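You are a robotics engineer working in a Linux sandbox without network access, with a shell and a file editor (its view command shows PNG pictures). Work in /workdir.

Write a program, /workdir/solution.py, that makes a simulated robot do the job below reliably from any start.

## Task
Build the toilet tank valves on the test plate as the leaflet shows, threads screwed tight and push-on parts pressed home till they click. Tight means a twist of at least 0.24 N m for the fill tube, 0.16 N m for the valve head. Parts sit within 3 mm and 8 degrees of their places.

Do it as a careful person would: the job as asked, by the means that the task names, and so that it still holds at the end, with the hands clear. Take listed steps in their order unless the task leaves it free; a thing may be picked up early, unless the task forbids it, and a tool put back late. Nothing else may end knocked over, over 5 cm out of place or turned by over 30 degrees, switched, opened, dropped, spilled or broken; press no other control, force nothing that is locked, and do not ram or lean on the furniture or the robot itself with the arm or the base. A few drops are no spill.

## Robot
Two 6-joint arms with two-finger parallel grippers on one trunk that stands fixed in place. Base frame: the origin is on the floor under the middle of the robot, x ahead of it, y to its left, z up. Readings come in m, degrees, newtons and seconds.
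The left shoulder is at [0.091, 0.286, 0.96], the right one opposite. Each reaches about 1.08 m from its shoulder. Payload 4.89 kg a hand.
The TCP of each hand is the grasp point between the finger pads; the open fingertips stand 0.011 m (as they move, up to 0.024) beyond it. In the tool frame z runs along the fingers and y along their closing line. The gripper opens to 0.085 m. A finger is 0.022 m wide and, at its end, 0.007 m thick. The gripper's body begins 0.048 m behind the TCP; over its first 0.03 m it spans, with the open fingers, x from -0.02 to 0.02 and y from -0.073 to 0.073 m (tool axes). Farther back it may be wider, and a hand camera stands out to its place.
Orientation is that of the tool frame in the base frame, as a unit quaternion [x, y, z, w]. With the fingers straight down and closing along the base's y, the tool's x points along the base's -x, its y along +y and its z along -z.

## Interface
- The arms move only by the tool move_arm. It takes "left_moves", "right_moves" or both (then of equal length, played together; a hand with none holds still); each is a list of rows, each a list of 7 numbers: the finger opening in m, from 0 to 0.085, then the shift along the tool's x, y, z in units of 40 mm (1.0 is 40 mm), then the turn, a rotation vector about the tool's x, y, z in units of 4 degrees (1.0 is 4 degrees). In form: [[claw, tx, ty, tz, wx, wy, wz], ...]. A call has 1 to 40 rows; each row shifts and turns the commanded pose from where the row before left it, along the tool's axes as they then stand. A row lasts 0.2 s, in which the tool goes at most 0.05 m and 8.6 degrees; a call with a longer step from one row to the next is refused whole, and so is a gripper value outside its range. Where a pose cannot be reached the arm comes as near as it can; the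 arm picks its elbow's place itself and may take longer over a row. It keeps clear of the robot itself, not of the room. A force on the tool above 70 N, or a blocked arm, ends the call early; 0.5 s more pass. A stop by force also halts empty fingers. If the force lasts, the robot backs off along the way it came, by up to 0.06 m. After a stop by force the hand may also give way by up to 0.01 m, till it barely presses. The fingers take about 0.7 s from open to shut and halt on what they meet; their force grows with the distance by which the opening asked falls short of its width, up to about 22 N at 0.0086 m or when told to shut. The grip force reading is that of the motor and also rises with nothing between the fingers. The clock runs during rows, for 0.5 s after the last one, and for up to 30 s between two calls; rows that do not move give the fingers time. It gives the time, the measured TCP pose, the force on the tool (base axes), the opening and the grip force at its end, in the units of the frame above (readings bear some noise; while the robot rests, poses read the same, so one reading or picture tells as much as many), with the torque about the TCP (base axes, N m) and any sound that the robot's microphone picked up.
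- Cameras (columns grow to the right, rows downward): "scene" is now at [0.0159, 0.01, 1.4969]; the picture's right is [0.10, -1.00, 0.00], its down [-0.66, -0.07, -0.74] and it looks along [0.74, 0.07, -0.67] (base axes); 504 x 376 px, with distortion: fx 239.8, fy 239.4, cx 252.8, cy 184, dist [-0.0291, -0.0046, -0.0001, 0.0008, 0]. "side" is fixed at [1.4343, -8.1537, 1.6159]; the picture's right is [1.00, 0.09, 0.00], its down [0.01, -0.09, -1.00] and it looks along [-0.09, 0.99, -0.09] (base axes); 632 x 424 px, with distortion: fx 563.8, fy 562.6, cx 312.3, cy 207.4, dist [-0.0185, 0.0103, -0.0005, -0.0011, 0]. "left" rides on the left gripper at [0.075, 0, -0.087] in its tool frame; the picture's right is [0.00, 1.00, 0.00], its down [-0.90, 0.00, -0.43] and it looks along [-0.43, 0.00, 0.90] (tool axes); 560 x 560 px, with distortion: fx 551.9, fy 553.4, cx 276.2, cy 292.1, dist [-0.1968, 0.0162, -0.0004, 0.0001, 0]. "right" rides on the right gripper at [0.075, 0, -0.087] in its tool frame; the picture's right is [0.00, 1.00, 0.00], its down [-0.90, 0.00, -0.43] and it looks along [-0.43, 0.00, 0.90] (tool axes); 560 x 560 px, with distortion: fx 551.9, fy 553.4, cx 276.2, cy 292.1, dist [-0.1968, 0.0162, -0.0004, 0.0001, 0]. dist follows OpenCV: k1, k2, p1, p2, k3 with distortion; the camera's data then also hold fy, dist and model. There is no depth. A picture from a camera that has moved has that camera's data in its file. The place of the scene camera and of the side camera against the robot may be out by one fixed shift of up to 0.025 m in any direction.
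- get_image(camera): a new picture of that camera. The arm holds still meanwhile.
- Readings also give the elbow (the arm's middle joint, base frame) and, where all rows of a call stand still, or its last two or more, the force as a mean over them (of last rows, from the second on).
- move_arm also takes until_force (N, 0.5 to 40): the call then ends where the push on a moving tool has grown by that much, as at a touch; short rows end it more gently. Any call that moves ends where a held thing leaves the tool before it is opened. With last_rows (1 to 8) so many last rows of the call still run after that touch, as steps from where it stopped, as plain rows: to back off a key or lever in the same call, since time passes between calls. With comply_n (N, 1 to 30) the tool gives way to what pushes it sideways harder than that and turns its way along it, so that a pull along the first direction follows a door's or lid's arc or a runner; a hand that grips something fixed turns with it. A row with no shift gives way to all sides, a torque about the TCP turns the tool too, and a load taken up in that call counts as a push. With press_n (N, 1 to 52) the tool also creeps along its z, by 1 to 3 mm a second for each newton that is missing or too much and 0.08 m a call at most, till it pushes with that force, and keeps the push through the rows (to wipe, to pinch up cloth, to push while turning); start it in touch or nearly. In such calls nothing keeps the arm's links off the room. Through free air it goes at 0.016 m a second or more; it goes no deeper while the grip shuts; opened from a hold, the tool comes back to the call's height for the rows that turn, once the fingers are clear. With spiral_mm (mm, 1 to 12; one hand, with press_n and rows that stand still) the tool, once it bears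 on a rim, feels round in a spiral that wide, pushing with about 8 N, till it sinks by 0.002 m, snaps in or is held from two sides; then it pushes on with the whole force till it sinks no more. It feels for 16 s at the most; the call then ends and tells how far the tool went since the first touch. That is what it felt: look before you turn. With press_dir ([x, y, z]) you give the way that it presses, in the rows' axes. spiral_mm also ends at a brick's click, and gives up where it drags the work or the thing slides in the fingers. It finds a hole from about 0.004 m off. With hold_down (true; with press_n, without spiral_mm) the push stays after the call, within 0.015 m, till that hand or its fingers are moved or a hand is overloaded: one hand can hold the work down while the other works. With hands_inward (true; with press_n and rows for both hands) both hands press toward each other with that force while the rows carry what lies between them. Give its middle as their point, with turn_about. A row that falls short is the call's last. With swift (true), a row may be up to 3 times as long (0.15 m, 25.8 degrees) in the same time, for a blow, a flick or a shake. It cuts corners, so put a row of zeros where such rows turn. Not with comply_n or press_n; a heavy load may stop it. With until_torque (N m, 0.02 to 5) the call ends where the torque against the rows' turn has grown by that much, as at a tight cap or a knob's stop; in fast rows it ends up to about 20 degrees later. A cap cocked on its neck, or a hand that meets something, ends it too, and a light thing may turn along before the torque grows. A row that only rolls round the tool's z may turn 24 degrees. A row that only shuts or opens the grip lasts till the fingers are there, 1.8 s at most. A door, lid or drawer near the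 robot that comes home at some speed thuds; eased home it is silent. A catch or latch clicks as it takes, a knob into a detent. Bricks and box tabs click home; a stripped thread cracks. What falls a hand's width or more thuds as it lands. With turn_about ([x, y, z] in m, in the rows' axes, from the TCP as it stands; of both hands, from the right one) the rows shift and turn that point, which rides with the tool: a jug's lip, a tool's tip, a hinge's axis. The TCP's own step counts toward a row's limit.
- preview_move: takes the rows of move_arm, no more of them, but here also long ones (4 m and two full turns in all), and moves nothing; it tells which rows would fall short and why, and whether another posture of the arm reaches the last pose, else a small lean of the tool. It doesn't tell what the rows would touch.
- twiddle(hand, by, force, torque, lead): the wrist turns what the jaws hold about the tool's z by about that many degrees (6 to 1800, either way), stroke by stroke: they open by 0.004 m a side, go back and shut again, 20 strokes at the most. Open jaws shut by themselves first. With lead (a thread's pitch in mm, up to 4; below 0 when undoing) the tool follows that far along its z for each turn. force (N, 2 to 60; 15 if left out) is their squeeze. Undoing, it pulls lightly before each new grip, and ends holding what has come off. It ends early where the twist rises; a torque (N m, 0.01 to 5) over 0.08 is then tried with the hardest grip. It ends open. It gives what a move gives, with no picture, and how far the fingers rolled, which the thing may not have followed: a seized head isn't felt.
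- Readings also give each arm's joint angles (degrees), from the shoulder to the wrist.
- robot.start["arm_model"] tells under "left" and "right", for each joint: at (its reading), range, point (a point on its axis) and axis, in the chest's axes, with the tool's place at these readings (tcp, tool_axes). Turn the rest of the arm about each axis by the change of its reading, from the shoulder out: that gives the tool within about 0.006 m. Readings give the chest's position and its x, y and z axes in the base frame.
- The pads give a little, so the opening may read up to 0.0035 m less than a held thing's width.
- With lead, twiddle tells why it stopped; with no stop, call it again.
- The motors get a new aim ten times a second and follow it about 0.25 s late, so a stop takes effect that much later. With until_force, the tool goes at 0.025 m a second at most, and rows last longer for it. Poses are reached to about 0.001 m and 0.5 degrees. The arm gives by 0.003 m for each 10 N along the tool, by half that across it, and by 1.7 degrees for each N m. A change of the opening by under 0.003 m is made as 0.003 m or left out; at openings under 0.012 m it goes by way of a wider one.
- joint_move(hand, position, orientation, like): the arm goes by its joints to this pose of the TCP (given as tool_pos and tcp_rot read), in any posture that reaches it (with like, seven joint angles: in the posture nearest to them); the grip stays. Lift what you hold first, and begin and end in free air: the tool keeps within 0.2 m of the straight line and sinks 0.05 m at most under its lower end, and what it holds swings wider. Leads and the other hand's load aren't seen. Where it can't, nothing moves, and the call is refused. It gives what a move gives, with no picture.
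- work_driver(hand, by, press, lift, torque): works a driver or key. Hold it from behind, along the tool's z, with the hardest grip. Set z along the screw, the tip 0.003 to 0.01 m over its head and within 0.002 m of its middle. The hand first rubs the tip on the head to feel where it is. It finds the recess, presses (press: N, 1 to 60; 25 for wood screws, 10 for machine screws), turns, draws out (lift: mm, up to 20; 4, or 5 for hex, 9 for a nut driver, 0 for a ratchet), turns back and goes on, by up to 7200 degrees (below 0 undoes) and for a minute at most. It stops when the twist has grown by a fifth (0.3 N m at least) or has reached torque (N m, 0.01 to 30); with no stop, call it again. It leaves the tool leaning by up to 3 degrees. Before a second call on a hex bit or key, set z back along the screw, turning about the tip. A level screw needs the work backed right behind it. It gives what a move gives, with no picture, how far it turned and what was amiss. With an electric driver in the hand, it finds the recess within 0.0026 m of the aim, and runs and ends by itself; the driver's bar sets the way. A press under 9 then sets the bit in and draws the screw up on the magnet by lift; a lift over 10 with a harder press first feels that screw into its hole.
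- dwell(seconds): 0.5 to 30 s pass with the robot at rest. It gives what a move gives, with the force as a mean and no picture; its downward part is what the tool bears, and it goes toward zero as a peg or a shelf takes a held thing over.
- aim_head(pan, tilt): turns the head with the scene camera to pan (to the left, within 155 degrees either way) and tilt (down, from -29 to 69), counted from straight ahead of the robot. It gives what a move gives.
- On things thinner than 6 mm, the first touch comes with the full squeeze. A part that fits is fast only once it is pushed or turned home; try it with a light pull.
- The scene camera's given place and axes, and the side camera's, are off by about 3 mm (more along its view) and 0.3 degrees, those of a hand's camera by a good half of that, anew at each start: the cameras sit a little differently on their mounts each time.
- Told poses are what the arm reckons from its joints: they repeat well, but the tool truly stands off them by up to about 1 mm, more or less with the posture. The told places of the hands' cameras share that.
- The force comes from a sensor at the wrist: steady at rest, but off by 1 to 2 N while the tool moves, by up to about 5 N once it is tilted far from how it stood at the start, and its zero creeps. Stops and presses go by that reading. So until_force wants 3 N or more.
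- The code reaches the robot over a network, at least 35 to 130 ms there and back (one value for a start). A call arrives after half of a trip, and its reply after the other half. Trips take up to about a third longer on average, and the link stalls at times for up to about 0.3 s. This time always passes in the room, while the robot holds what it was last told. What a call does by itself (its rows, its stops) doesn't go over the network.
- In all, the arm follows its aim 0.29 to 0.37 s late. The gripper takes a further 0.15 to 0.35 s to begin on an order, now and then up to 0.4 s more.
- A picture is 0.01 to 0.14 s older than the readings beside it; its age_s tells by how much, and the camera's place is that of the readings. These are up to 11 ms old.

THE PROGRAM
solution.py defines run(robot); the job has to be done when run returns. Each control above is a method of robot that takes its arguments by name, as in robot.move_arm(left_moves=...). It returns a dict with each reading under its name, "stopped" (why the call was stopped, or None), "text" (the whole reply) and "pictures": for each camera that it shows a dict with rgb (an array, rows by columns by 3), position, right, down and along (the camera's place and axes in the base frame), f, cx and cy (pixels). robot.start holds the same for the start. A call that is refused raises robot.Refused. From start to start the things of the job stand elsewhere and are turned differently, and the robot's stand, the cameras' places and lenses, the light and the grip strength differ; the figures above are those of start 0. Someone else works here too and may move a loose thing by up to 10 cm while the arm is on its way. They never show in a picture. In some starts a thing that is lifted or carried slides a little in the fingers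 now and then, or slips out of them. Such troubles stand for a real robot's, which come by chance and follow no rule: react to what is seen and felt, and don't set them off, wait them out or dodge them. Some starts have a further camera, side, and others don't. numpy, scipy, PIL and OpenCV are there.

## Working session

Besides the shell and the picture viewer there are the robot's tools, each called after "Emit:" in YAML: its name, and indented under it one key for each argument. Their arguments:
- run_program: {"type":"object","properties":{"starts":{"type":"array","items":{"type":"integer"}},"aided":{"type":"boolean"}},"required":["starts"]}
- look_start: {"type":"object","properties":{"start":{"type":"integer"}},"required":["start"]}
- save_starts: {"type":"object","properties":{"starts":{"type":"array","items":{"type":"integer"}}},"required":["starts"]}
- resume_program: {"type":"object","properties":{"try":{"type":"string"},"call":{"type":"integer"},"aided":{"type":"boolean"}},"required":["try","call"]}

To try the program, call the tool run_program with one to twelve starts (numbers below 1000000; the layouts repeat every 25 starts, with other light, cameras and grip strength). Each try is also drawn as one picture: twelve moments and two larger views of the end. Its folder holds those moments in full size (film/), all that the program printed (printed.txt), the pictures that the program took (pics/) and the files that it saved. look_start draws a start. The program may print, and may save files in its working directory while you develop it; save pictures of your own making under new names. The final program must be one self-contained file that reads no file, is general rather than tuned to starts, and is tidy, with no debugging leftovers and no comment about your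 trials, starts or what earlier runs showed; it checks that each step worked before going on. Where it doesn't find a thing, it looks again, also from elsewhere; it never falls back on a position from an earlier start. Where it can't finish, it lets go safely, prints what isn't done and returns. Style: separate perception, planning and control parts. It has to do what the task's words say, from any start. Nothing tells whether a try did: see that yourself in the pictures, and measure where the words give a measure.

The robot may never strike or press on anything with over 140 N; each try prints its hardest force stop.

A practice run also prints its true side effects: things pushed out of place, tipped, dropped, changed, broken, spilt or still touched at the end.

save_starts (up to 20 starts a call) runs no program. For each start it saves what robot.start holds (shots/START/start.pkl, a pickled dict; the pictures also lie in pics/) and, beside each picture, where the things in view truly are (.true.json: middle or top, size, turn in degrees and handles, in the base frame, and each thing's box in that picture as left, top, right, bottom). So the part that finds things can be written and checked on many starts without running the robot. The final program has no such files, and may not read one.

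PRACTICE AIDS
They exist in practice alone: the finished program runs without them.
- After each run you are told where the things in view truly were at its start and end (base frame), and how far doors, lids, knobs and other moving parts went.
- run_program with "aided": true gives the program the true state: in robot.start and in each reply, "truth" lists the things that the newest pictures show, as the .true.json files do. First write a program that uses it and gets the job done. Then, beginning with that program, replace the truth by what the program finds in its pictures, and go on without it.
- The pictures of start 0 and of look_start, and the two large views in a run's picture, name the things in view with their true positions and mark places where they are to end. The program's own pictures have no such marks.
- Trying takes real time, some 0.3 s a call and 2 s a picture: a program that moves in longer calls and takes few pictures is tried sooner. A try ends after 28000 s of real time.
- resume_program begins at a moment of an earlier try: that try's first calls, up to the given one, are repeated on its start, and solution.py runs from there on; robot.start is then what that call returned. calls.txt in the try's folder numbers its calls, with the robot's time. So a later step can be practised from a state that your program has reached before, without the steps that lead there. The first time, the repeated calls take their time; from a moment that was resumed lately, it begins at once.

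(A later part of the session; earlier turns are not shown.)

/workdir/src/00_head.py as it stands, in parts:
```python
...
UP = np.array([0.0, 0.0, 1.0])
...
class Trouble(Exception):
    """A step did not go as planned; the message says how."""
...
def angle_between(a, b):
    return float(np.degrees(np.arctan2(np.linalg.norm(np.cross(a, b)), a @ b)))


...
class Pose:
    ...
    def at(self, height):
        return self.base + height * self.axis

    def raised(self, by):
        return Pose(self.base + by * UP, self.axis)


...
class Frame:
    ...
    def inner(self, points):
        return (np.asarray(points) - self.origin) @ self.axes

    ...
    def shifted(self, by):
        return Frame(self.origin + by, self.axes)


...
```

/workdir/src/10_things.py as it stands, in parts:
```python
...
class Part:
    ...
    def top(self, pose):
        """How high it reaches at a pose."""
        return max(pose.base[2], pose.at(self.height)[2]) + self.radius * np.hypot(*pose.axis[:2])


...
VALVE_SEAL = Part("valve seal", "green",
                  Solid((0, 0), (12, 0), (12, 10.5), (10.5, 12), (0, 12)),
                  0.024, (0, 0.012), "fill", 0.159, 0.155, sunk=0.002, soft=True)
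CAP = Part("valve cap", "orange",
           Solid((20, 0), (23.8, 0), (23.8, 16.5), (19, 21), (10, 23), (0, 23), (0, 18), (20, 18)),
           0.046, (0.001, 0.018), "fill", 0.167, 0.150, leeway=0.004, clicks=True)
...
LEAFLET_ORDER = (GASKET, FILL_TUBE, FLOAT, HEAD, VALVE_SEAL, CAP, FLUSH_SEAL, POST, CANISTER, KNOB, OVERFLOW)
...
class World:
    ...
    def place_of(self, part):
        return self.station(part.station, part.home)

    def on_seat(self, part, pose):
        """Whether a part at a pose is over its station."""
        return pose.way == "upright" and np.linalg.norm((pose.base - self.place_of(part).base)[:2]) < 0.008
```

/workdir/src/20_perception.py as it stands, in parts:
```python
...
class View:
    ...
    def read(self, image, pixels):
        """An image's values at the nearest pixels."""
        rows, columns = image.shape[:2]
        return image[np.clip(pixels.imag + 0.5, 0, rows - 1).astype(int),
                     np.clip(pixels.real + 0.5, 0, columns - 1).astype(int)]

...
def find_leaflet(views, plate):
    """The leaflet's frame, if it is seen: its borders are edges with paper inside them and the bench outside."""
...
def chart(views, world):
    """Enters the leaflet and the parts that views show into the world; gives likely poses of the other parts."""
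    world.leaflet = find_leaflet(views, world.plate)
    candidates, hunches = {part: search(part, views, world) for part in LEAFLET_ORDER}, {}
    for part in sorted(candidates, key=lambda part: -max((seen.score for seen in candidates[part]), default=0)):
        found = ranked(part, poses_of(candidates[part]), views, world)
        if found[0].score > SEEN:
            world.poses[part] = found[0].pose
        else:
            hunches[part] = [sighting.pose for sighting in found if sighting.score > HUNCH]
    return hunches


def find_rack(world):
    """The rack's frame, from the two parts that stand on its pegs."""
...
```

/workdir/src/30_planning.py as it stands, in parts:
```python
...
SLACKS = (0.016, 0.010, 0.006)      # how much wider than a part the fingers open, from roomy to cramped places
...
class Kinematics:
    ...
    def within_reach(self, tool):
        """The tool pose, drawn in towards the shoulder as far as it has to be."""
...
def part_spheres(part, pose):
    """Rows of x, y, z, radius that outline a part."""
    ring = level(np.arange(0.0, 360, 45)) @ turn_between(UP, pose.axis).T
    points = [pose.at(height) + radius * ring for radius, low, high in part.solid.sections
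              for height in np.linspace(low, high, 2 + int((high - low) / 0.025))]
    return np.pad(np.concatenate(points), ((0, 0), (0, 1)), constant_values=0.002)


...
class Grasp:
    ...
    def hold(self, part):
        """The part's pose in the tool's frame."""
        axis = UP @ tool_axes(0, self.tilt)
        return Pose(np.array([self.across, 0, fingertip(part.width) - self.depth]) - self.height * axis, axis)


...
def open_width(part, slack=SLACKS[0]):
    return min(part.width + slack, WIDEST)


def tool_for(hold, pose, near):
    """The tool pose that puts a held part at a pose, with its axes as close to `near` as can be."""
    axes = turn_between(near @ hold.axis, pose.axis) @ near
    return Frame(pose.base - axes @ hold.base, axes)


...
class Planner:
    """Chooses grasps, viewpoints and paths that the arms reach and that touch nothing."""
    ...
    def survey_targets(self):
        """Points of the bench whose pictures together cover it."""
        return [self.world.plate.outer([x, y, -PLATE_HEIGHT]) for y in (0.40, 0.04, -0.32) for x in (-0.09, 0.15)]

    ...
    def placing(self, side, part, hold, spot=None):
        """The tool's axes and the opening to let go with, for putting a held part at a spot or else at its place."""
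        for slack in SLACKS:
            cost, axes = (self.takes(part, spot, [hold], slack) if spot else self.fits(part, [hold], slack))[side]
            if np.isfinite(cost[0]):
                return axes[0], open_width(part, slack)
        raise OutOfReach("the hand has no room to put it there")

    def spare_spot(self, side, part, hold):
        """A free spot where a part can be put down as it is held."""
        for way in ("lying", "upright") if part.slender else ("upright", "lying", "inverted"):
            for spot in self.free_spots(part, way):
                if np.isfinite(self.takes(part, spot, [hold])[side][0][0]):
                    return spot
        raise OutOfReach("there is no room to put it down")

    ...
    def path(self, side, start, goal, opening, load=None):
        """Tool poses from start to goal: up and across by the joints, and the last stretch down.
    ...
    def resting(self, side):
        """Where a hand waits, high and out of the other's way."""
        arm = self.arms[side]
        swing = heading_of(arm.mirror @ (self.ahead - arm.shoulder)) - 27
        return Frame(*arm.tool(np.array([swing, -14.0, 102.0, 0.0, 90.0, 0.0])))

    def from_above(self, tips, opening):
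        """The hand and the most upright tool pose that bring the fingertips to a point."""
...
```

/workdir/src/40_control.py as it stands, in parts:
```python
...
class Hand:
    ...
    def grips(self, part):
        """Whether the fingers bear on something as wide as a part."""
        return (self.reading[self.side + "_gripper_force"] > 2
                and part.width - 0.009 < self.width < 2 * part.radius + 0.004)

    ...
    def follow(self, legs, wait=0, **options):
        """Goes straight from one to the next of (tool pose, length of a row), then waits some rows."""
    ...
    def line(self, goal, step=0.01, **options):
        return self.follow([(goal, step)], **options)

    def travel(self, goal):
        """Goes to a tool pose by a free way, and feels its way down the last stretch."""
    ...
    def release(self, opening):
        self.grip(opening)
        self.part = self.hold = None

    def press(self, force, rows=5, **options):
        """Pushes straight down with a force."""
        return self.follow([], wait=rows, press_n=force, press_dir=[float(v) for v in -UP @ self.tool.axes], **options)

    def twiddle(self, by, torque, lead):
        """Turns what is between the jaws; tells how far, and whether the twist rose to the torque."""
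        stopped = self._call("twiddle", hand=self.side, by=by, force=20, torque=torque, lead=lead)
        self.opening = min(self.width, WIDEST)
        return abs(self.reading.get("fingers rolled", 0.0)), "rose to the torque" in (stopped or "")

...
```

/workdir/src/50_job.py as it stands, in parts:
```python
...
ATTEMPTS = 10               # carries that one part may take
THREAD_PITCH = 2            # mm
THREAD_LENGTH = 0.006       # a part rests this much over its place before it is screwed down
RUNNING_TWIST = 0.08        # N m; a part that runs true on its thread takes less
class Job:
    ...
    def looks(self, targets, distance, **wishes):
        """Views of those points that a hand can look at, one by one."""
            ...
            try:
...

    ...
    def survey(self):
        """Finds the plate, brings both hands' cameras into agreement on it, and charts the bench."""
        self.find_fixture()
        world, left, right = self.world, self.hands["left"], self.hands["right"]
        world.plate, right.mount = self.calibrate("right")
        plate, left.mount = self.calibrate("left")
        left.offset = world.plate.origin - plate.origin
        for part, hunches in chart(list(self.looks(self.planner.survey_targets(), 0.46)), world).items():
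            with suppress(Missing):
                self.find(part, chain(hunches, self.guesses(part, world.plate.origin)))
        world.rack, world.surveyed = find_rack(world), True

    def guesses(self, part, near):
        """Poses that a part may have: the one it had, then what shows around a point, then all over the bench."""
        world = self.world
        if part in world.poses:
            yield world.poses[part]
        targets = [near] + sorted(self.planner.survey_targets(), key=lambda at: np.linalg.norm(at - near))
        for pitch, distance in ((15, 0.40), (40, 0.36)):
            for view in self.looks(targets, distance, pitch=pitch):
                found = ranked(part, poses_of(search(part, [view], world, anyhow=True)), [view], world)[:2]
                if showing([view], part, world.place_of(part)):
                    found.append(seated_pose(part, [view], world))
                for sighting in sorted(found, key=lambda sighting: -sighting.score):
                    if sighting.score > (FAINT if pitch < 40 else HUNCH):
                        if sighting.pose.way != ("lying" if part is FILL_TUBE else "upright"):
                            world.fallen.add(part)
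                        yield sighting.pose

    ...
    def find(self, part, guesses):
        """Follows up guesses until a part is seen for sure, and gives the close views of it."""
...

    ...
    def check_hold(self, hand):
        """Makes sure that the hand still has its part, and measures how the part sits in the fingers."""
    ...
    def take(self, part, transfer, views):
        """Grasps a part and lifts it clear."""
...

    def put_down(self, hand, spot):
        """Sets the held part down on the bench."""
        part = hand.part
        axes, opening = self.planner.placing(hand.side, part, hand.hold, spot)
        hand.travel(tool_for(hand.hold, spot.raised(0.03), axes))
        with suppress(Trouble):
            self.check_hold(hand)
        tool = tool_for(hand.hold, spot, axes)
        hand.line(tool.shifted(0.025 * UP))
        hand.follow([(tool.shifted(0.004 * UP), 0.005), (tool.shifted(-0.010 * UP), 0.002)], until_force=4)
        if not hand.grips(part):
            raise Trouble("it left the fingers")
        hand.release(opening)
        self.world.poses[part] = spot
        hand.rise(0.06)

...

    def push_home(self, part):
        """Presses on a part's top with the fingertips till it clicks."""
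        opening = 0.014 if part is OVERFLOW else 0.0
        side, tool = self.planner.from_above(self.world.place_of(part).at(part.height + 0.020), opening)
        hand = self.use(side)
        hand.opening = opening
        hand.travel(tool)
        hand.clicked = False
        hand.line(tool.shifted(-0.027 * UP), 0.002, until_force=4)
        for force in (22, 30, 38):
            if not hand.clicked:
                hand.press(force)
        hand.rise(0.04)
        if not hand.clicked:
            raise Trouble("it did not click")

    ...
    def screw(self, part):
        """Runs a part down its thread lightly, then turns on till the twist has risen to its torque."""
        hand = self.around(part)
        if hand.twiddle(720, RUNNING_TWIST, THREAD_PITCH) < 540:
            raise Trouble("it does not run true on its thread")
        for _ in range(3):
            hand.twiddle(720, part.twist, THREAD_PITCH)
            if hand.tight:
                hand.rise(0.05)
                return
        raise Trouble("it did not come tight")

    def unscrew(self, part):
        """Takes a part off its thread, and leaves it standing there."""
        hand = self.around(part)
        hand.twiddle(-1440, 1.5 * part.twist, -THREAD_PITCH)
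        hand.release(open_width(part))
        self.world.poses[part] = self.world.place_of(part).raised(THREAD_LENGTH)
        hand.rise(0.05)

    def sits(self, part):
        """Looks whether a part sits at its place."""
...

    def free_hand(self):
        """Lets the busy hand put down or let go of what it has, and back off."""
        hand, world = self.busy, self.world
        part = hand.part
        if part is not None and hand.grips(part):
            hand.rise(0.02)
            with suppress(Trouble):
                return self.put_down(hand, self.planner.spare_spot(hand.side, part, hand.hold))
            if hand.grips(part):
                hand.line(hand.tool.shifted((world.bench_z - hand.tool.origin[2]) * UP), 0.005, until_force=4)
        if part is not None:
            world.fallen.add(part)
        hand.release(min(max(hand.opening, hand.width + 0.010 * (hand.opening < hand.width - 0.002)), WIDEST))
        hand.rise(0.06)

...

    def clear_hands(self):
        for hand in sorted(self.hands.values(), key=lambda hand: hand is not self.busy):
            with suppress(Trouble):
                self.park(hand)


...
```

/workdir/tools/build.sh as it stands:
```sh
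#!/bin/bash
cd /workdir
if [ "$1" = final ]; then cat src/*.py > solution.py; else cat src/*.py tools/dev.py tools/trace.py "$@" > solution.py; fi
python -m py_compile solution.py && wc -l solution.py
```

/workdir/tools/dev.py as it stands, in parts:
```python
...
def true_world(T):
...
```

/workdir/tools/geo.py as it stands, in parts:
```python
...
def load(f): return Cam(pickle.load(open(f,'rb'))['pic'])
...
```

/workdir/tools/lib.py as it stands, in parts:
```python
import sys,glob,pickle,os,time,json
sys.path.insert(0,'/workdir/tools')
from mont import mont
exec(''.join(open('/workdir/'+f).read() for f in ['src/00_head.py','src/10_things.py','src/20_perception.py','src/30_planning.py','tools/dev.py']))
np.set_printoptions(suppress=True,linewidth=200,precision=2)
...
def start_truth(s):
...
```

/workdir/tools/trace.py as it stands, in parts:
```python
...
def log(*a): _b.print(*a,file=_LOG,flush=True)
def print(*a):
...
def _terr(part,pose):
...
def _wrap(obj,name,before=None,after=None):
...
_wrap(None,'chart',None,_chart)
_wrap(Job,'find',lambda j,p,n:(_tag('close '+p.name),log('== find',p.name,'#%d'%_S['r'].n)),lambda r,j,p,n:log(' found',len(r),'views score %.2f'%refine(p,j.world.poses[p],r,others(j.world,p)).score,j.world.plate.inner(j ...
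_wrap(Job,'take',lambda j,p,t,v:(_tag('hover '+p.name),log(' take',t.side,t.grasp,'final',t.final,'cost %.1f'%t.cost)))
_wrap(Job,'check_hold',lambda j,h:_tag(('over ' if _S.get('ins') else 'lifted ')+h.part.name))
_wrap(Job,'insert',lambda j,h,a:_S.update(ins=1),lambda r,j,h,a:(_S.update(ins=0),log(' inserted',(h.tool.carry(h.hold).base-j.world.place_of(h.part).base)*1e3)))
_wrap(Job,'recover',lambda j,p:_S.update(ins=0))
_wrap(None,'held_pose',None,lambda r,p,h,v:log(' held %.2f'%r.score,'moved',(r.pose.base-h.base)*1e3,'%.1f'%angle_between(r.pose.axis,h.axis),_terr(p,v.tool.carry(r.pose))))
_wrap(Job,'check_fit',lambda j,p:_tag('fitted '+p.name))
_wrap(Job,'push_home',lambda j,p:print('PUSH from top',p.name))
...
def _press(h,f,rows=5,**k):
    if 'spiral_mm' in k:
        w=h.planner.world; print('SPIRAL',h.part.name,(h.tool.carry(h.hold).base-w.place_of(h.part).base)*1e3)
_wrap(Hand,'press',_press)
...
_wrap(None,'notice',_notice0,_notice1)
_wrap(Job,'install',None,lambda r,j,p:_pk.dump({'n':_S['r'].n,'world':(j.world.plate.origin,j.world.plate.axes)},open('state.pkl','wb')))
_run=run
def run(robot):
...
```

```bash
cd /workdir && cat > tools/ed.py <<'E'
def edit(p,pairs):
    p='/workdir/'+p
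    s=open(p).read()
    for a,b in pairs:
        if isinstance(a,tuple):
            assert s.count(a[0])==1,(p,a,s.count(a[0]))
            i=s.index(a[0]); j=s.index(a[1],i) if a[1] else len(s); s=s[:i]+b+s[j:]
        else:
            assert s.count(a)==1,(p,a,s.count(a)); s=s.replace(a,b)
    open(p,'w').write(s)
E
python - <<'E'
import sys; sys.path.insert(0,'/workdir/tools')
from ed import edit
edit('src/50_job.py',[
(('        for part, hunches in chart(','    def guesses('),'''        views = list(self.looks(self.planner.survey_targets(), 0.46))
        world.leaflet = find_leaflet(views, world.plate)
        if world.leaflet is None:
            views += self.looks(self.planner.survey_targets(), 0.46, pitch=45)
            world.leaflet = find_leaflet(views, world.plate)
        doubtful = chart(views, world)
        world.rack, world.surveyed = find_rack(world), True
        for part, hunches in doubtful.items():
            with suppress(Missing):
                self.find(part, chain(hunches, self.guesses(part, world.plate.origin)))
        world.rack = world.rack or find_rack(world)

'''),
(('    def put_down(self','    def push_home('),'''    def bring(self, hand, spot, rise):
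        """Carries the held part over a spot (None: its place); gives the tool pose and the opening to let go with."""
        goal = spot or self.world.place_of(hand.part)
        for _ in range(3):
            axes, opening = self.planner.placing(hand.side, hand.part, hand.hold, spot)
            hand.travel(tool_for(hand.hold, goal.raised(rise), axes))
            self.check_hold(hand)
            if angle_between(axes @ hand.hold.axis, goal.axis) < 4:
                return tool_for(hand.hold, goal, axes), opening
        raise Trouble("it keeps turning in the fingers")

    def put_down(self, hand, spot):
        """Sets the held part down on the bench."""
        part = hand.part
        tool, opening = self.bring(hand, spot, 0.025)
        hand.follow([(tool.shifted(0.004 * UP), 0.005), (tool.shifted(-0.010 * UP), 0.002)], until_force=4)
        if not hand.grips(part):
            raise Trouble("it left the fingers")
        hand.release(opening)
        self.world.poses[part] = spot
        hand.rise(0.06)

    def insert(self, hand):
        """Lowers the held part onto its seat, feeling for the way in where it lands on a rim."""
        part, place = hand.part, self.world.place_of(hand.part)
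        rest = THREAD_LENGTH * bool(part.twist)

        def height():
            return hand.tool.carry(hand.hold).base[2] - place.base[2]

        for feelings in range(4):
            if feelings:
                hand.press(8, spiral_mm=5)
            legs = [(height() - 0.010, 0.002), (rest + 0.004, 0.005), (rest - 0.008, 0.002)]
            hand.follow([(hand.tool.shifted((to - height()) * UP), step) for to, step in legs
                         if rest - 0.009 < to < height()], until_force=4)
            if not hand.grips(part):
                raise Trouble("it left the fingers")
            unseen_slide = 0.005 if part.slender and feelings >= 2 else 0.0
            if hand.clicked or height() < rest + part.leeway + unseen_slide:
                return
        raise Trouble("it does not go onto its seat")

    def fit(self, hand):
        """Puts the held part on its seat and makes it fast there."""
        part, entry = hand.part, hand.part.entry - hand.part.home
        tool, opening = self.bring(hand, None, entry + 0.010)
        hand.line(tool.shifted((entry + 0.005) * UP), 0.004)
        hand.clicked = False
        self.insert(hand)
        for force in (15, 21):
            if part.clicks and not hand.clicked:
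                hand.press(force)
        hand.release(opening)
        self.world.poses[part] = self.world.place_of(part).raised(THREAD_LENGTH * bool(part.twist))
        self.world.fallen.discard(part)
        hand.rise(0.05)
        if part.clicks and not hand.clicked:
            self.push_home(part)
        if part.twist:
            self.screw(part)

'''),
(('        if hand.twiddle(720, RUNNING_TWIST','    def unscrew'),'''        turned, _ = hand.twiddle(720, RUNNING_TWIST, THREAD_PITCH)
        if turned < 540:
            raise Trouble("it does not run true on its thread")
        if not any(hand.twiddle(720, part.twist, THREAD_PITCH)[1] for _ in range(3)):
            raise Trouble("it did not come tight")
        hand.rise(0.05)

'''),
(('    def free_hand(self','    def clear_hands'),'''    def free_hand(self, part):
        """Lets the busy hand put down or let go of a part, and back off."""
        hand, world = self.busy, self.world
        if hand.part is not None and hand.grips(part):
            hand.rise(0.02)
            with suppress(Trouble):
                self.put_down(hand, self.planner.spare_spot(hand.side, part, hand.hold))
                return
        if hand.part is not None:
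            world.fallen.add(part)
            if hand.grips(part):
                hand.line(hand.tool.shifted((world.bench_z - hand.tool.origin[2]) * UP), 0.005, until_force=4)
        hand.release(max(hand.opening, open_width(part, SLACKS[1])))
        hand.rise(0.06)

    def carry(self, part, near):
        """Finds a part and carries it once, to its place or to a handier spot."""
        world = self.world
        views = self.find(part, self.guesses(part, near))
        if world.on_seat(part, world.poses[part]):
            if part.twist:
                self.unscrew(part)
                views = self.find(part, self.guesses(part, near))
        elif part is CAP and part in world.fallen and not self.sits(VALVE_SEAL):
            world.fallen.add(world.fitted.pop())        # the falling cap has knocked the seal out of its recess
            return
        transfer = self.planner.transfer(part)
        hand = self.take(part, transfer, views)
        if transfer.spot:
            self.put_down(hand, transfer.spot)
            return
        self.fit(hand)
        if not self.sits(part):
            raise Trouble("it does not sit at its place")
        world.fitted.append(part)

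    def build(self):
        """Fits the parts in their order, with new attempts after trouble."""
        world, attempts, near = self.world, Counter(), self.world.plate.origin
        while len(world.fitted) < len(LEAFLET_ORDER):
            part = LEAFLET_ORDER[len(world.fitted)]
            attempts[part] += 1
            if attempts[part] > ATTEMPTS:
                raise Trouble("the %s could not be fitted" % part.name)
            try:
                self.carry(part, world.poses[part].base if part in world.poses else near)
            except Missing:
                raise Trouble("the %s was not found" % part.name) from None
            except Trouble as trouble:
                print("%s: %s" % (part.name, trouble))
                near = self.busy.tool.origin * (1, 1, 0) + world.bench_z * UP
                self.free_hand(part)

'''),
])
edit('src/20_perception.py',[
('''    """Enters the leaflet and the parts that views show into the world; gives likely poses of the other parts."""
    world.leaflet = find_leaflet(views, world.plate)
''','''    """Enters the parts that views show into the world, and gives likely poses of the other ones."""
'''),
])
edit('tools/trace.py',[
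("_wrap(Job,'find',lambda j,p,n:","_wrap(Job,'find',lambda j,p,n:"),
("t.grasp,'final',t.final,'cost %.1f'%t.cost","'tilt %d h %.0f x %.0f d %.0f'%(t.grasp.tilt,t.grasp.height*1e3,t.grasp.across*1e3,t.grasp.depth*1e3),'open %.0f'%(t.opening*1e3),'spot',t.spot and (j.world.plate.inner(t.spot.base)*1e3,t.spot.axis*100),'cost %.1f'%t.cost"),
("""_wrap(Job,'insert',lambda j,h,a:_S.update(ins=1),lambda r,j,h,a:(_S.update(ins=0),log(' inserted',(h.tool.carry(h.hold).base-j.world.place_of(h.part).base)*1e3)))
_wrap(Job,'recover',lambda j,p:_S.update(ins=0))""",
"""_wrap(Job,'bring',lambda j,h,*a:_S.update(ins=1),lambda *a:_S.update(ins=0))
_wrap(Job,'insert',None,lambda r,j,h:log(' inserted',(h.tool.carry(h.hold).base-j.world.place_of(h.part).base)*1e3))
_wrap(Job,'free_hand',lambda j,p:_S.update(ins=0))
_wrap(None,'locate',None,lambda r,p,g,vs,w:log(' locate %.2f'%r.score,len(vs),r.pose and (w.plate.inner(r.pose.base)*1e3,r.pose.axis*100),_terr(p,r.pose)))"""),
("_wrap(Job,'check_fit',","_wrap(Job,'sits',"),
("_wrap(Job,'install',None,lambda r,j,p:_pk.dump({'n':_S['r'].n,'world':(j.world.plate.origin,j.world.plate.axes)},open('state.pkl','wb')))\n",""),
("print('SPIRAL',h.part.name,(h.tool.carry(h.hold).base-w.place_of(h.part).base)*1e3)","log('SPIRAL',h.part.name,(h.tool.carry(h.hold).base-w.place_of(h.part).base)*1e3)"),
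])
E
cat > tools/plantest.py <<'E'
import sys; sys.path.insert(0,'/workdir/tools')
from lib import *
for s in map(int,sys.argv[1:]):
    T=start_truth(s)
    st=pickle.load(open(f'/workdir/shots/{s}/start.pkl','rb'))
    P=Planner(st); w=P.world=true_world(T); w.leaflet=None; out=[]; t0=time.time()
    for part in LEAFLET_ORDER:
        txt=part.name.split()[-1][:3]+':'
        try:
            for k in range(4):
                tr=P.transfer(part); txt+='%s%d(%.1f)'%(tr.side[0].upper(),tr.grasp.tilt,tr.cost)+('>' if tr.spot else '')
                h=tr.grasp.hold(part); a=tool_for(h,w.poses[part],tr.axes)
                P.path(tr.side,P.resting(tr.side),P.arms[tr.side].within_reach(a.shifted((part.top(w.poses[part])+0.04-a.origin[2])*UP)),tr.opening)
                del w.poses[part]
                goal=tr.spot or w.place_of(part)
                b=tool_for(h,goal,P.placing(tr.side,part,h,tr.spot)[0])
                rise=0.025 if tr.spot else part.entry-part.home+0.010
                P.path(tr.side,a.shifted(0.025*UP),b.shifted(rise*UP),part.width,part_spheres(part,h))
                w.poses[part]=goal
                if not tr.spot: break
            if part.twist:
                sd,tool=P.from_above(w.poses[part].at(0.006+(0.095 if part.slender else 0.003)),part.width); txt+='[%s%.1f]'%(sd[0],angle_between(tool.axes[:,2],-UP))
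        except Trouble as e: txt+=' !!'+str(e)
        w.poses[part]=w.place_of(part); w.fitted.append(part); out.append(txt)
    print(s,' '.join(out),'%.0fs'%(time.time()-t0))
E
tools/build.sh; (OMP_NUM_THREADS=1 python tools/plantest.py $(seq 0 12) > tmp/a.txt 2>&1 & OMP_NUM_THREADS=1 python tools/plantest.py $(seq 13 24) > tmp/b.txt 2>&1; wait); cat tmp/a.txt tmp/b.txt
```

```text
1966 solution.py
0 gas:L4(0.1) tub:L30(0.8)[l0.0] cup:L45(0.8) hea:L8(0.3)[l1.5] sea:L8(0.3) cap:L20(0.7) sea:R0(0.0) pos:L20(0.5) can:R5(0.3) kno:R0(0.0) tub:L30(0.5) 5s
1 gas:L0(0.0) tub:L60(1.1)[l0.0] cup:L45(0.8) hea:L0(0.0)[l0.0] sea:L0(0.0) cap:L8(0.3) sea:R0(0.0) pos:L0(0.3) can:R0(0.1) kno:R0(0.0) tub:L10(0.3) 5s
2 gas:R0(0.0) tub:L70(1.4)[r0.0] cup:R45(0.8) hea:R0(0.0)[r0.0] sea:R0(0.0) cap:R0(0.0) sea:R0(0.0) pos:L20(0.5) can:R10(0.4) kno:R4(0.1) tub:R20(0.4) 5s
3 gas:L0(0.0) tub:L70(1.4)[l0.0] cup:L-45(0.8) hea:L0(0.0)[l0.0] sea:L-8(0.3) cap:L0(0.0) sea:L0(0.0) pos:L0(0.2) can:L0(0.1) kno:L0(0.0) tub:L0(0.0) 4s
4 gas:L0(0.1) tub:L-100(3.1)>L-20(0.6)[l0.0] cup:L45(0.8) hea:L8(0.3)[l1.5] sea:L8(0.3) cap:L13(0.7) sea:R0(0.0) pos:L20(0.5) can:R5(0.3) kno:R0(0.0) tub:L30(0.5) 11s
5 gas:L0(0.1) tub:L30(0.9)[l0.0] cup:L45(0.8) hea:L13(0.7)[l1.5] sea:L8(0.3) cap:L8(0.3) sea:R0(0.0) pos:L20(0.5) can:R5(0.3) kno:R13(0.6) tub:L30(0.5) 6s
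6 gas:L0(0.0) tub:L60(1.4)[l0.0] cup:L45(0.8) hea:L0(0.0)[l0.0] sea:L0(0.0) cap:L27(1.1) sea:R0(0.0) pos:L10(0.4) can:R5(0.3) kno:R0(0.0) tub:L20(0.3) 7s
7 gas:L0(0.1) tub:R-70(2.2)>R-20(0.6)[l0.0] cup:L45(0.8) hea:L0(0.0)[l0.0] sea:L13(0.5) cap:L0(0.0) sea:R0(0.0) pos:L10(0.4) can:R10(0.4) kno:R0(0.0) tub:L20(0.3) 17s
8 gas:L0(0.0) tub:L-80(2.3)>L-20(0.6)[l0.0] cup:R45(0.8) hea:L0(0.0)[l0.0] sea:L0(0.0) cap:L0(0.0) sea:R0(0.0) pos:L0(0.3) can:R20(0.4) kno:R0(0.0) tub:L10(0.3) 10s
9 gas:R0(0.0) tub:R60(1.3)[r0.0] cup:L45(0.8) hea:R0(0.0)[r0.0] sea:R0(0.0) cap:L8(0.4) sea:R0(0.0) pos:L20(0.5) can:R0(0.1) kno:R0(0.0) tub:R20(0.3) 6s
10 gas:L0(0.1) tub:L70(1.5)[l0.0] cup:L45(0.8) hea:L8(0.3)[l1.5] sea:L8(0.3) cap:L8(0.3) sea:R0(0.0) pos:L20(0.5) can:R5(0.3) kno:R8(0.3) tub:L30(0.5) 4s
11 gas:R0(0.1) tub:R-20(0.6)[r0.0] cup:L45(0.8) hea:L13(0.4)[r1.5] sea:R8(0.3) cap:L13(0.4) sea:R0(0.0) pos:L30(0.5) can:R0(0.2) kno:R0(0.0) tub:R40(0.7) 4s
12 gas:L13(0.4) tub:L30(0.9)[l0.0] cup:R45(0.8) hea:L0(0.0)[l0.0] sea:L0(0.1) cap:L0(0.0) sea:L0(0.0) pos:L0(0.3) can:R0(0.1) kno:R0(0.0) tub:L10(0.3) 4s
13 gas:R0(0.0) tub:R60(1.0)[r0.0] cup:L45(0.8) hea:L8(0.3)[r0.0] sea:R20(0.7) cap:R0(0.0) sea:R0(0.0) pos:L20(0.5) can:R0(0.1) kno:R0(0.0) tub:R20(0.3) 7s
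14 gas:L0(0.0) tub:L30(0.9)[l0.0] cup:R45(0.8) hea:L0(0.0)[l0.0] sea:L0(0.0) cap:L0(0.0) sea:R0(0.0) pos:L10(0.4) can:R0(0.1) kno:R0(0.0) tub:L20(0.3) 6s
15 gas:R13(0.6) tub:R-50(1.1)[l0.0] cup:L45(0.8) hea:L0(0.0)[l0.0] sea:L8(0.4) cap:L0(0.0) sea:R0(0.0) pos:L10(0.4) can:R0(0.1) kno:R0(0.0) tub:L20(0.3) 6s
16 gas:L0(0.0) tub:L40(1.1)[r0.0] cup:R45(0.8) hea:L4(0.1)[r0.0] sea:R0(0.0) cap:L4(0.1) sea:R0(0.0) pos:L20(0.5) can:R0(0.1) kno:R0(0.0) tub:R20(0.4) 7s
17 gas:R0(0.0) tub:L-100(2.2)>L-20(0.6)[l0.0] cup:L45(0.8) hea:L0(0.0)[l0.0] sea:L0(0.0) cap:L0(0.0) sea:R0(0.0) pos:L10(0.4) can:R0(0.1) kno:R0(0.0) tub:L20(0.3) 16s
18 gas:R0(0.0) tub:R70(1.9)[r0.0] cup:L45(1.2) hea:L8(0.3)[r0.0] sea:R0(0.0) cap:R0(0.0) sea:R0(0.0) pos:L20(0.5) can:R0(0.3) kno:R0(0.0) tub:R20(0.3) 6s
19 gas:R0(0.0) tub:L-100(2.4)>L-20(0.6)[r0.0] cup:R45(0.8) hea:L4(0.1)[r0.0] sea:R8(0.4) cap:R0(0.0) sea:R0(0.0) pos:L20(0.5) can:R20(0.4) kno:R0(0.0) tub:R20(0.4) 14s
20 gas:R0(0.0) tub:L-110(2.3)>R-20(0.6)[r0.0] cup:R45(0.8) hea:R0(0.0)[r0.0] sea:R0(0.0) cap:L4(0.1) sea:R0(0.0) pos:L20(0.5) can:R0(0.1) kno:R0(0.0) tub:R20(0.4) 12s
21 gas:L0(0.1) tub:R-110(2.7)>R-20(0.6)[l0.0] cup:L45(0.8) hea:L8(0.3)[l1.5] sea:L8(0.3) cap:L8(0.3) sea:R0(0.0) pos:L20(0.5) can:R20(0.4) kno:R0(0.0) tub:L30(0.5) 13s
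22 gas:L0(0.0) tub:L40(1.1)[l0.0] cup:L45(0.8) hea:L0(0.0)[l0.0] sea:L0(0.0) cap:L0(0.0) sea:R0(0.0) pos:L10(0.4) can:R0(0.1) kno:R0(0.1) tub:L20(0.3) 4s
23 gas:R13(0.5) tub:L50(1.1)[r0.0] cup:L45(0.8) hea:R0(0.0)[r0.0] sea:R4(0.1) cap:R0(0.0) sea:R0(0.0) pos:L20(0.5) can:R0(0.1) kno:R0(0.0) tub:R20(0.3) 6s
24 gas:R27(1.3) tub:L-110(2.3)>R-20(0.6)[r0.0] cup:L45(0.8) hea:R0(0.0)[r0.0] sea:R0(0.0) cap:R0(0.0) sea:R0(0.0) pos:L20(0.5) can:R0(0.1) kno:R0(0.0) tub:R20(0.3) 13s
```

Emit:
run_program:
  starts: [7,8,16,1,2,5,9,10]
  aided: true

```text
start 7: the program ran to its end; ended at 944 s after 329 calls; force stops 0; side effects: none; picture: runs/016_start7/film.png
truly, at the start (base frame, m): shank gasket middle [0.693, 0.348, 0.745], turned -128.0 degrees; float cup middle [0.706, 0.226, 0.764], turned -90.0 degrees; valve seal middle [0.945, 0.052, 0.746], turned 126.0 degrees; flush seal middle [0.778, -0.307, 0.745], turned -28.0 degrees; flush canister middle [0.916, -0.055, 0.782], turned 174.0 degrees; fill tube middle [0.821, 0.104, 0.756], turned -91.0 degrees; valve head middle [0.652, -0.054, 0.753], turned -50.0 degrees; valve cap middle [0.685, 0.035, 0.751], turned -62.0 degrees; guide post middle [0.87, 0.25, 0.81], turned -90.0 degrees; stop knob middle [0.918, -0.353, 0.749], turned -75.0 degrees; overflow tube middle [0.87, 0.18, 0.808], turned -90.0 degrees
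truly, at the end (base frame, m): shank gasket middle [0.82, 0.026, 0.771], turned -152.0 degrees; float cup middle [0.819, 0.025, 0.812], turned -106.0 degrees; valve seal middle [0.821, 0.026, 0.927], turned 126.0 degrees; flush seal middle [0.82, -0.084, 0.777], turned -6.0 degrees; flush canister middle [0.82, -0.084, 0.825], turned 144.0 degrees; fill tube middle [0.82, 0.025, 0.843], turned -35.0 degrees; valve head middle [0.82, 0.025, 0.912], turned -35.0 degrees; valve cap middle [0.82, 0.025, 0.928], turned -56.0 degrees; guide post middle [0.82, -0.085, 0.835], turned -108.0 degrees; stop knob middle [0.82, -0.085, 0.895], turned -56.0 degrees; overflow tube middle [0.82, -0.17, 0.832], turned -114.0 degrees
#191 flush seal: it left the fingers
#205 flush seal: the fingers did not close on it
#218 flush seal: it does not come away
#301 PUSH from top stop knob
#329 END 944s

start 8: the program ran to its end; ended at 103 s after 34 calls; force stops 0; side effects: none; picture: runs/016_start8/film.png
truly, at the start (base frame, m): shank gasket middle [0.781, 0.301, 0.745], turned 12.0 degrees; float cup middle [0.645, -0.006, 0.764], turned 53.0 degrees; valve seal middle [0.72, 0.237, 0.746], turned 151.0 degrees; flush seal middle [0.677, -0.237, 0.745], turned 95.0 degrees; flush canister middle [0.945, -0.031, 0.782], turned 143.0 degrees; fill tube middle [0.88, 0.15, 0.756], turned 160.0 degrees; valve head middle [0.708, 0.32, 0.753], turned -88.0 degrees; valve cap middle [0.696, 0.462, 0.751], turned 104.0 degrees; guide post middle [0.87, 0.3, 0.81], turned -90.0 degrees; stop knob middle [0.794, -0.237, 0.749], turned 23.0 degrees; overflow tube middle [0.87, 0.23, 0.808], turned -90.0 degrees
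truly, at the end (base frame, m): shank gasket middle [0.781, 0.301, 0.745], turned 12.0 degrees; float cup middle [0.645, -0.006, 0.764], turned 53.0 degrees; valve seal middle [0.72, 0.237, 0.746], turned 151.0 degrees; flush seal middle [0.677, -0.237, 0.745], turned 95.0 degrees; flush canister middle [0.945, -0.031, 0.782], turned 143.0 degrees; fill tube middle [0.88, 0.15, 0.756], turned 160.0 degrees; valve head middle [0.708, 0.32, 0.753], turned -88.0 degrees; valve cap middle [0.696, 0.462, 0.751], turned 104.0 degrees; guide post middle [0.87, 0.3, 0.81], turned -90.0 degrees; stop knob middle [0.794, -0.237, 0.749], turned 23.0 degrees; overflow tube middle [0.87, 0.23, 0.808], turned -90.0 degrees
#33 Stopped: the left hand fell short of where it was sent.
#33 Not fitted: shank gasket, fill tube, float cup, valve head, valve seal, valve cap, flush seal, guide post, flush canister, stop knob, overflow tube.
#34 END 103s

start 16: the program ran to its end; ended at 831 s after 280 calls; force stops 0; side effects: none; picture: runs/016_start16/film.png
truly, at the start (base frame, m): shank gasket middle [0.783, 0.386, 0.745], turned 32.0 degrees; float cup middle [0.646, -0.06, 0.764], turned -164.0 degrees; valve seal middle [0.614, 0.007, 0.746], turned 45.0 degrees; flush seal middle [0.95, -0.368, 0.745], turned 88.0 degrees; flush canister middle [0.696, -0.203, 0.782], turned 66.0 degrees; fill tube middle [0.749, 0.136, 0.756], turned -169.0 degrees; valve head middle [0.769, 0.238, 0.753], turned -159.0 degrees; valve cap middle [0.678, 0.404, 0.751], turned -53.0 degrees; guide post middle [0.87, 0.2, 0.81], turned -90.0 degrees; stop knob middle [0.657, -0.305, 0.749], turned -108.0 degrees; overflow tube middle [0.87, 0.13, 0.808], turned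 -90.0 degrees
truly, at the end (base frame, m): shank gasket middle [0.819, -0.025, 0.771], turned 5.0 degrees; float cup middle [0.821, -0.025, 0.812], turned -167.0 degrees; flush seal middle [0.819, -0.135, 0.777], turned 117.0 degrees; flush canister middle [0.821, -0.135, 0.825], turned 72.0 degrees; fill tube middle [0.82, -0.025, 0.843], turned -75.0 degrees; valve head middle [0.82, -0.025, 0.912], turned -171.0 degrees; valve cap middle [0.82, -0.025, 0.928], turned -87.0 degrees; guide post middle [0.82, -0.135, 0.835], turned -126.0 degrees; stop knob middle [0.82, -0.135, 0.895], turned -97.0 degrees; overflow tube middle [0.82, -0.22, 0.832], turned -120.0 degrees
#32 CHART missing valve head
#280 END 831s

start 1: the program ran to its end; ended at 760 s after 270 calls; force stops 0; side effects: none; picture: runs/016_start1/film.png
truly, at the start (base frame, m): shank gasket middle [0.706, 0.108, 0.745], turned -75.0 degrees; float cup middle [0.745, 0.243, 0.764], turned -99.0 degrees; valve seal middle [0.615, 0.069, 0.746], turned 75.0 degrees; flush seal middle [0.851, -0.262, 0.745], turned -79.0 degrees; flush canister middle [0.694, 0.001, 0.782], turned -39.0 degrees; fill tube middle [0.658, 0.385, 0.756], turned 72.0 degrees; valve head middle [0.765, 0.337, 0.753], turned 125.0 degrees; valve cap middle [0.997, 0.368, 0.751], turned -49.0 degrees; guide post middle [0.87, 0.3, 0.81], turned -90.0 degrees; stop knob middle [0.657, -0.301, 0.749], turned 162.0 degrees; overflow tube middle [0.87, 0.23, 0.808], turned -90.0 degrees
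truly, at the end (base frame, m): shank gasket middle [0.819, 0.076, 0.771], turned -70.0 degrees; float cup middle [0.82, 0.075, 0.812], turned -115.0 degrees; valve seal middle [0.819, 0.074, 0.927], turned 76.0 degrees; flush seal middle [0.82, -0.036, 0.777], turned -55.0 degrees; flush canister middle [0.82, -0.036, 0.825], turned -42.0 degrees; fill tube middle [0.82, 0.075, 0.843], turned 145.0 degrees; valve head middle [0.82, 0.075, 0.912], turned 108.0 degrees; valve cap middle [0.82, 0.075, 0.928], turned -67.0 degrees; guide post middle [0.82, -0.035, 0.835], turned -132.0 degrees; stop knob middle [0.82, -0.035, 0.895], turned -180.0 degrees; overflow tube middle [0.82, -0.12, 0.832], turned -115.0 degrees
#270 END 760s

start 2: the program ran to its end; ended at 746 s after 283 calls; force stops 0; side effects: none; picture: runs/016_start2/film.png
truly, at the start (base frame, m): shank gasket middle [0.766, 0.112, 0.745], turned -22.0 degrees; float cup middle [0.685, -0.031, 0.764], turned 39.0 degrees; valve seal middle [0.704, 0.088, 0.746], turned -170.0 degrees; flush seal middle [0.649, -0.345, 0.745], turned 41.0 degrees; flush canister middle [0.946, -0.105, 0.782], turned 168.0 degrees; fill tube middle [0.743, 0.312, 0.756], turned 47.0 degrees; valve head middle [0.639, 0.085, 0.753], turned -41.0 degrees; valve cap middle [0.691, 0.198, 0.751], turned -98.0 degrees; guide post middle [0.87, 0.2, 0.81], turned -90.0 degrees; stop knob middle [0.971, -0.366, 0.749], turned -9.0 degrees; overflow tube middle [0.87, 0.13, 0.808], turned -90.0 degrees
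truly, at the end (base frame, m): shank gasket middle [0.82, -0.024, 0.771], turned -34.0 degrees; float cup middle [0.821, -0.025, 0.812], turned 30.0 degrees; flush seal middle [0.819, -0.136, 0.777], turned 71.0 degrees; flush canister middle [0.82, -0.136, 0.825], turned 149.0 degrees; fill tube middle [0.82, -0.025, 0.843], turned 151.0 degrees; valve head middle [0.82, -0.025, 0.912], turned -48.0 degrees; valve cap middle [0.82, -0.025, 0.928], turned -116.0 degrees; guide post middle [0.82, -0.135, 0.835], turned -126.0 degrees; stop knob middle [0.82, -0.135, 0.895], turned 9.0 degrees; overflow tube middle [0.82, -0.22, 0.832], turned -118.0 degrees
#134 valve seal: the right hand was stopped: stopped in row 10 (right hand): the held thing left the tool; the commanded pose is now the measured one
#283 END 746s

start 5: the program ran to its end; ended at 944 s after 317 calls; force stops 0; side effects: none; picture: runs/016_start5/film.png
truly, at the start (base frame, m): shank gasket middle [0.7, 0.372, 0.745], turned -130.0 degrees; float cup middle [0.799, 0.347, 0.764], turned 48.0 degrees; valve seal middle [0.802, 0.138, 0.746], turned 156.0 degrees; flush seal middle [0.708, -0.112, 0.745], turned 75.0 degrees; flush canister middle [0.758, 0.028, 0.782], turned 176.0 degrees; fill tube middle [0.69, 0.151, 0.756], turned 109.0 degrees; valve head middle [1.026, 0.4, 0.753], turned -14.0 degrees; valve cap middle [0.837, 0.232, 0.751], turned -153.0 degrees; guide post middle [0.92, 0.25, 0.81], turned -90.0 degrees; stop knob middle [0.984, -0.15, 0.749], turned 156.0 degrees; overflow tube middle [0.92, 0.18, 0.808], turned -90.0 degrees
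truly, at the end (base frame, m): shank gasket middle [0.869, 0.025, 0.771], turned -156.0 degrees; float cup middle [0.87, 0.024, 0.812], turned 12.0 degrees; valve seal middle [0.87, 0.025, 0.927], turned 150.0 degrees; flush seal middle [0.87, -0.085, 0.777], turned 86.0 degrees; flush canister middle [0.871, -0.085, 0.825], turned 164.0 degrees; fill tube middle [0.87, 0.025, 0.843], turned 151.0 degrees; valve head middle [0.87, 0.025, 0.912], turned -30.0 degrees; valve cap middle [0.87, 0.025, 0.928], turned -166.0 degrees; guide post middle [0.87, -0.085, 0.835], turned -83.0 degrees; stop knob middle [0.87, -0.085, 0.895], turned -71.0 degrees; overflow tube middle [0.87, -0.17, 0.832], turned -130.0 degrees
#108 NOTICE overflow tube [262.9 623.5 -18. ] [ 51.3 249.7 -18. ] err [211.2 374.6   2.6] tilt 0
#133 NOTICE overflow tube [ 47.  249.4 -18. ] [262.9 623.5 -18. ] err [-3.4 -0.3  2.6] tilt 0
#245 stop knob: the right hand was stopped: stopped in row 14 (right hand): the held thing left the tool; the commanded pose is now the measured one
#317 END 944s

start 9: the program ran to its end; ended at 760 s after 272 calls; force stops 0; side effects: none; picture: runs/016_start9/film.png
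truly, at the start (base frame, m): shank gasket middle [0.69, -0.221, 0.745], turned -127.0 degrees; float cup middle [0.699, 0.352, 0.764], turned -94.0 degrees; valve seal middle [0.689, -0.161, 0.746], turned -105.0 degrees; flush seal middle [0.692, -0.318, 0.745], turned -153.0 degrees; flush canister middle [0.932, -0.358, 0.782], turned 169.0 degrees; fill tube middle [0.688, -0.054, 0.756], turned -70.0 degrees; valve head middle [0.672, 0.067, 0.753], turned 14.0 degrees; valve cap middle [0.744, 0.271, 0.751], turned 78.0 degrees; guide post middle [0.87, 0.15, 0.81], turned -90.0 degrees; stop knob middle [0.772, -0.434, 0.749], turned 168.0 degrees; overflow tube middle [0.87, 0.08, 0.808], turned -90.0 degrees
truly, at the end (base frame, m): shank gasket middle [0.82, -0.075, 0.771], turned -152.0 degrees; float cup middle [0.821, -0.074, 0.812], turned -130.0 degrees; flush seal middle [0.82, -0.186, 0.777], turned -134.0 degrees; flush canister middle [0.82, -0.186, 0.825], turned -178.0 degrees; fill tube middle [0.82, -0.075, 0.843], turned -171.0 degrees; valve head middle [0.82, -0.075, 0.912], turned 4.0 degrees; valve cap middle [0.82, -0.075, 0.928], turned 47.0 degrees; guide post middle [0.82, -0.185, 0.835], turned -121.0 degrees; stop knob middle [0.82, -0.185, 0.895], turned -174.0 degrees; overflow tube middle [0.82, -0.27, 0.832], turned -115.0 degrees
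#272 END 760s

start 10: the program ran to its end; ended at 841 s after 278 calls; force stops 0; side effects: none; picture: runs/016_start10/film.png
truly, at the start (base frame, m): shank gasket middle [0.84, 0.193, 0.745], turned -136.0 degrees; float cup middle [0.688, -0.069, 0.764], turned -135.0 degrees; valve seal middle [0.832, 0.131, 0.746], turned 159.0 degrees; flush seal middle [0.792, -0.31, 0.745], turned 3.0 degrees; flush canister middle [0.694, -0.212, 0.782], turned 56.0 degrees; fill tube middle [0.756, 0.345, 0.756], turned 80.0 degrees; valve head middle [0.729, 0.075, 0.753], turned 49.0 degrees; valve cap middle [0.755, 0.226, 0.751], turned 98.0 degrees; guide post middle [0.92, 0.25, 0.81], turned -90.0 degrees; stop knob middle [0.786, -0.11, 0.749], turned -178.0 degrees; overflow tube middle [0.92, 0.18, 0.808], turned -90.0 degrees
truly, at the end (base frame, m): shank gasket middle [0.87, 0.026, 0.771], turned 175.0 degrees; float cup middle [0.871, 0.026, 0.812], turned -137.0 degrees; flush seal middle [0.869, -0.085, 0.777], turned 27.0 degrees; flush canister middle [0.87, -0.085, 0.825], turned 62.0 degrees; fill tube middle [0.87, 0.025, 0.843], turned 161.0 degrees; valve cap middle [0.87, 0.025, 0.928], turned 86.0 degrees; guide post middle [0.87, -0.085, 0.835], turned -93.0 degrees; stop knob middle [0.87, -0.085, 0.895], turned -172.0 degrees; overflow tube middle [0.87, -0.17, 0.832], turned -127.0 degrees
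#278 END 841s
```

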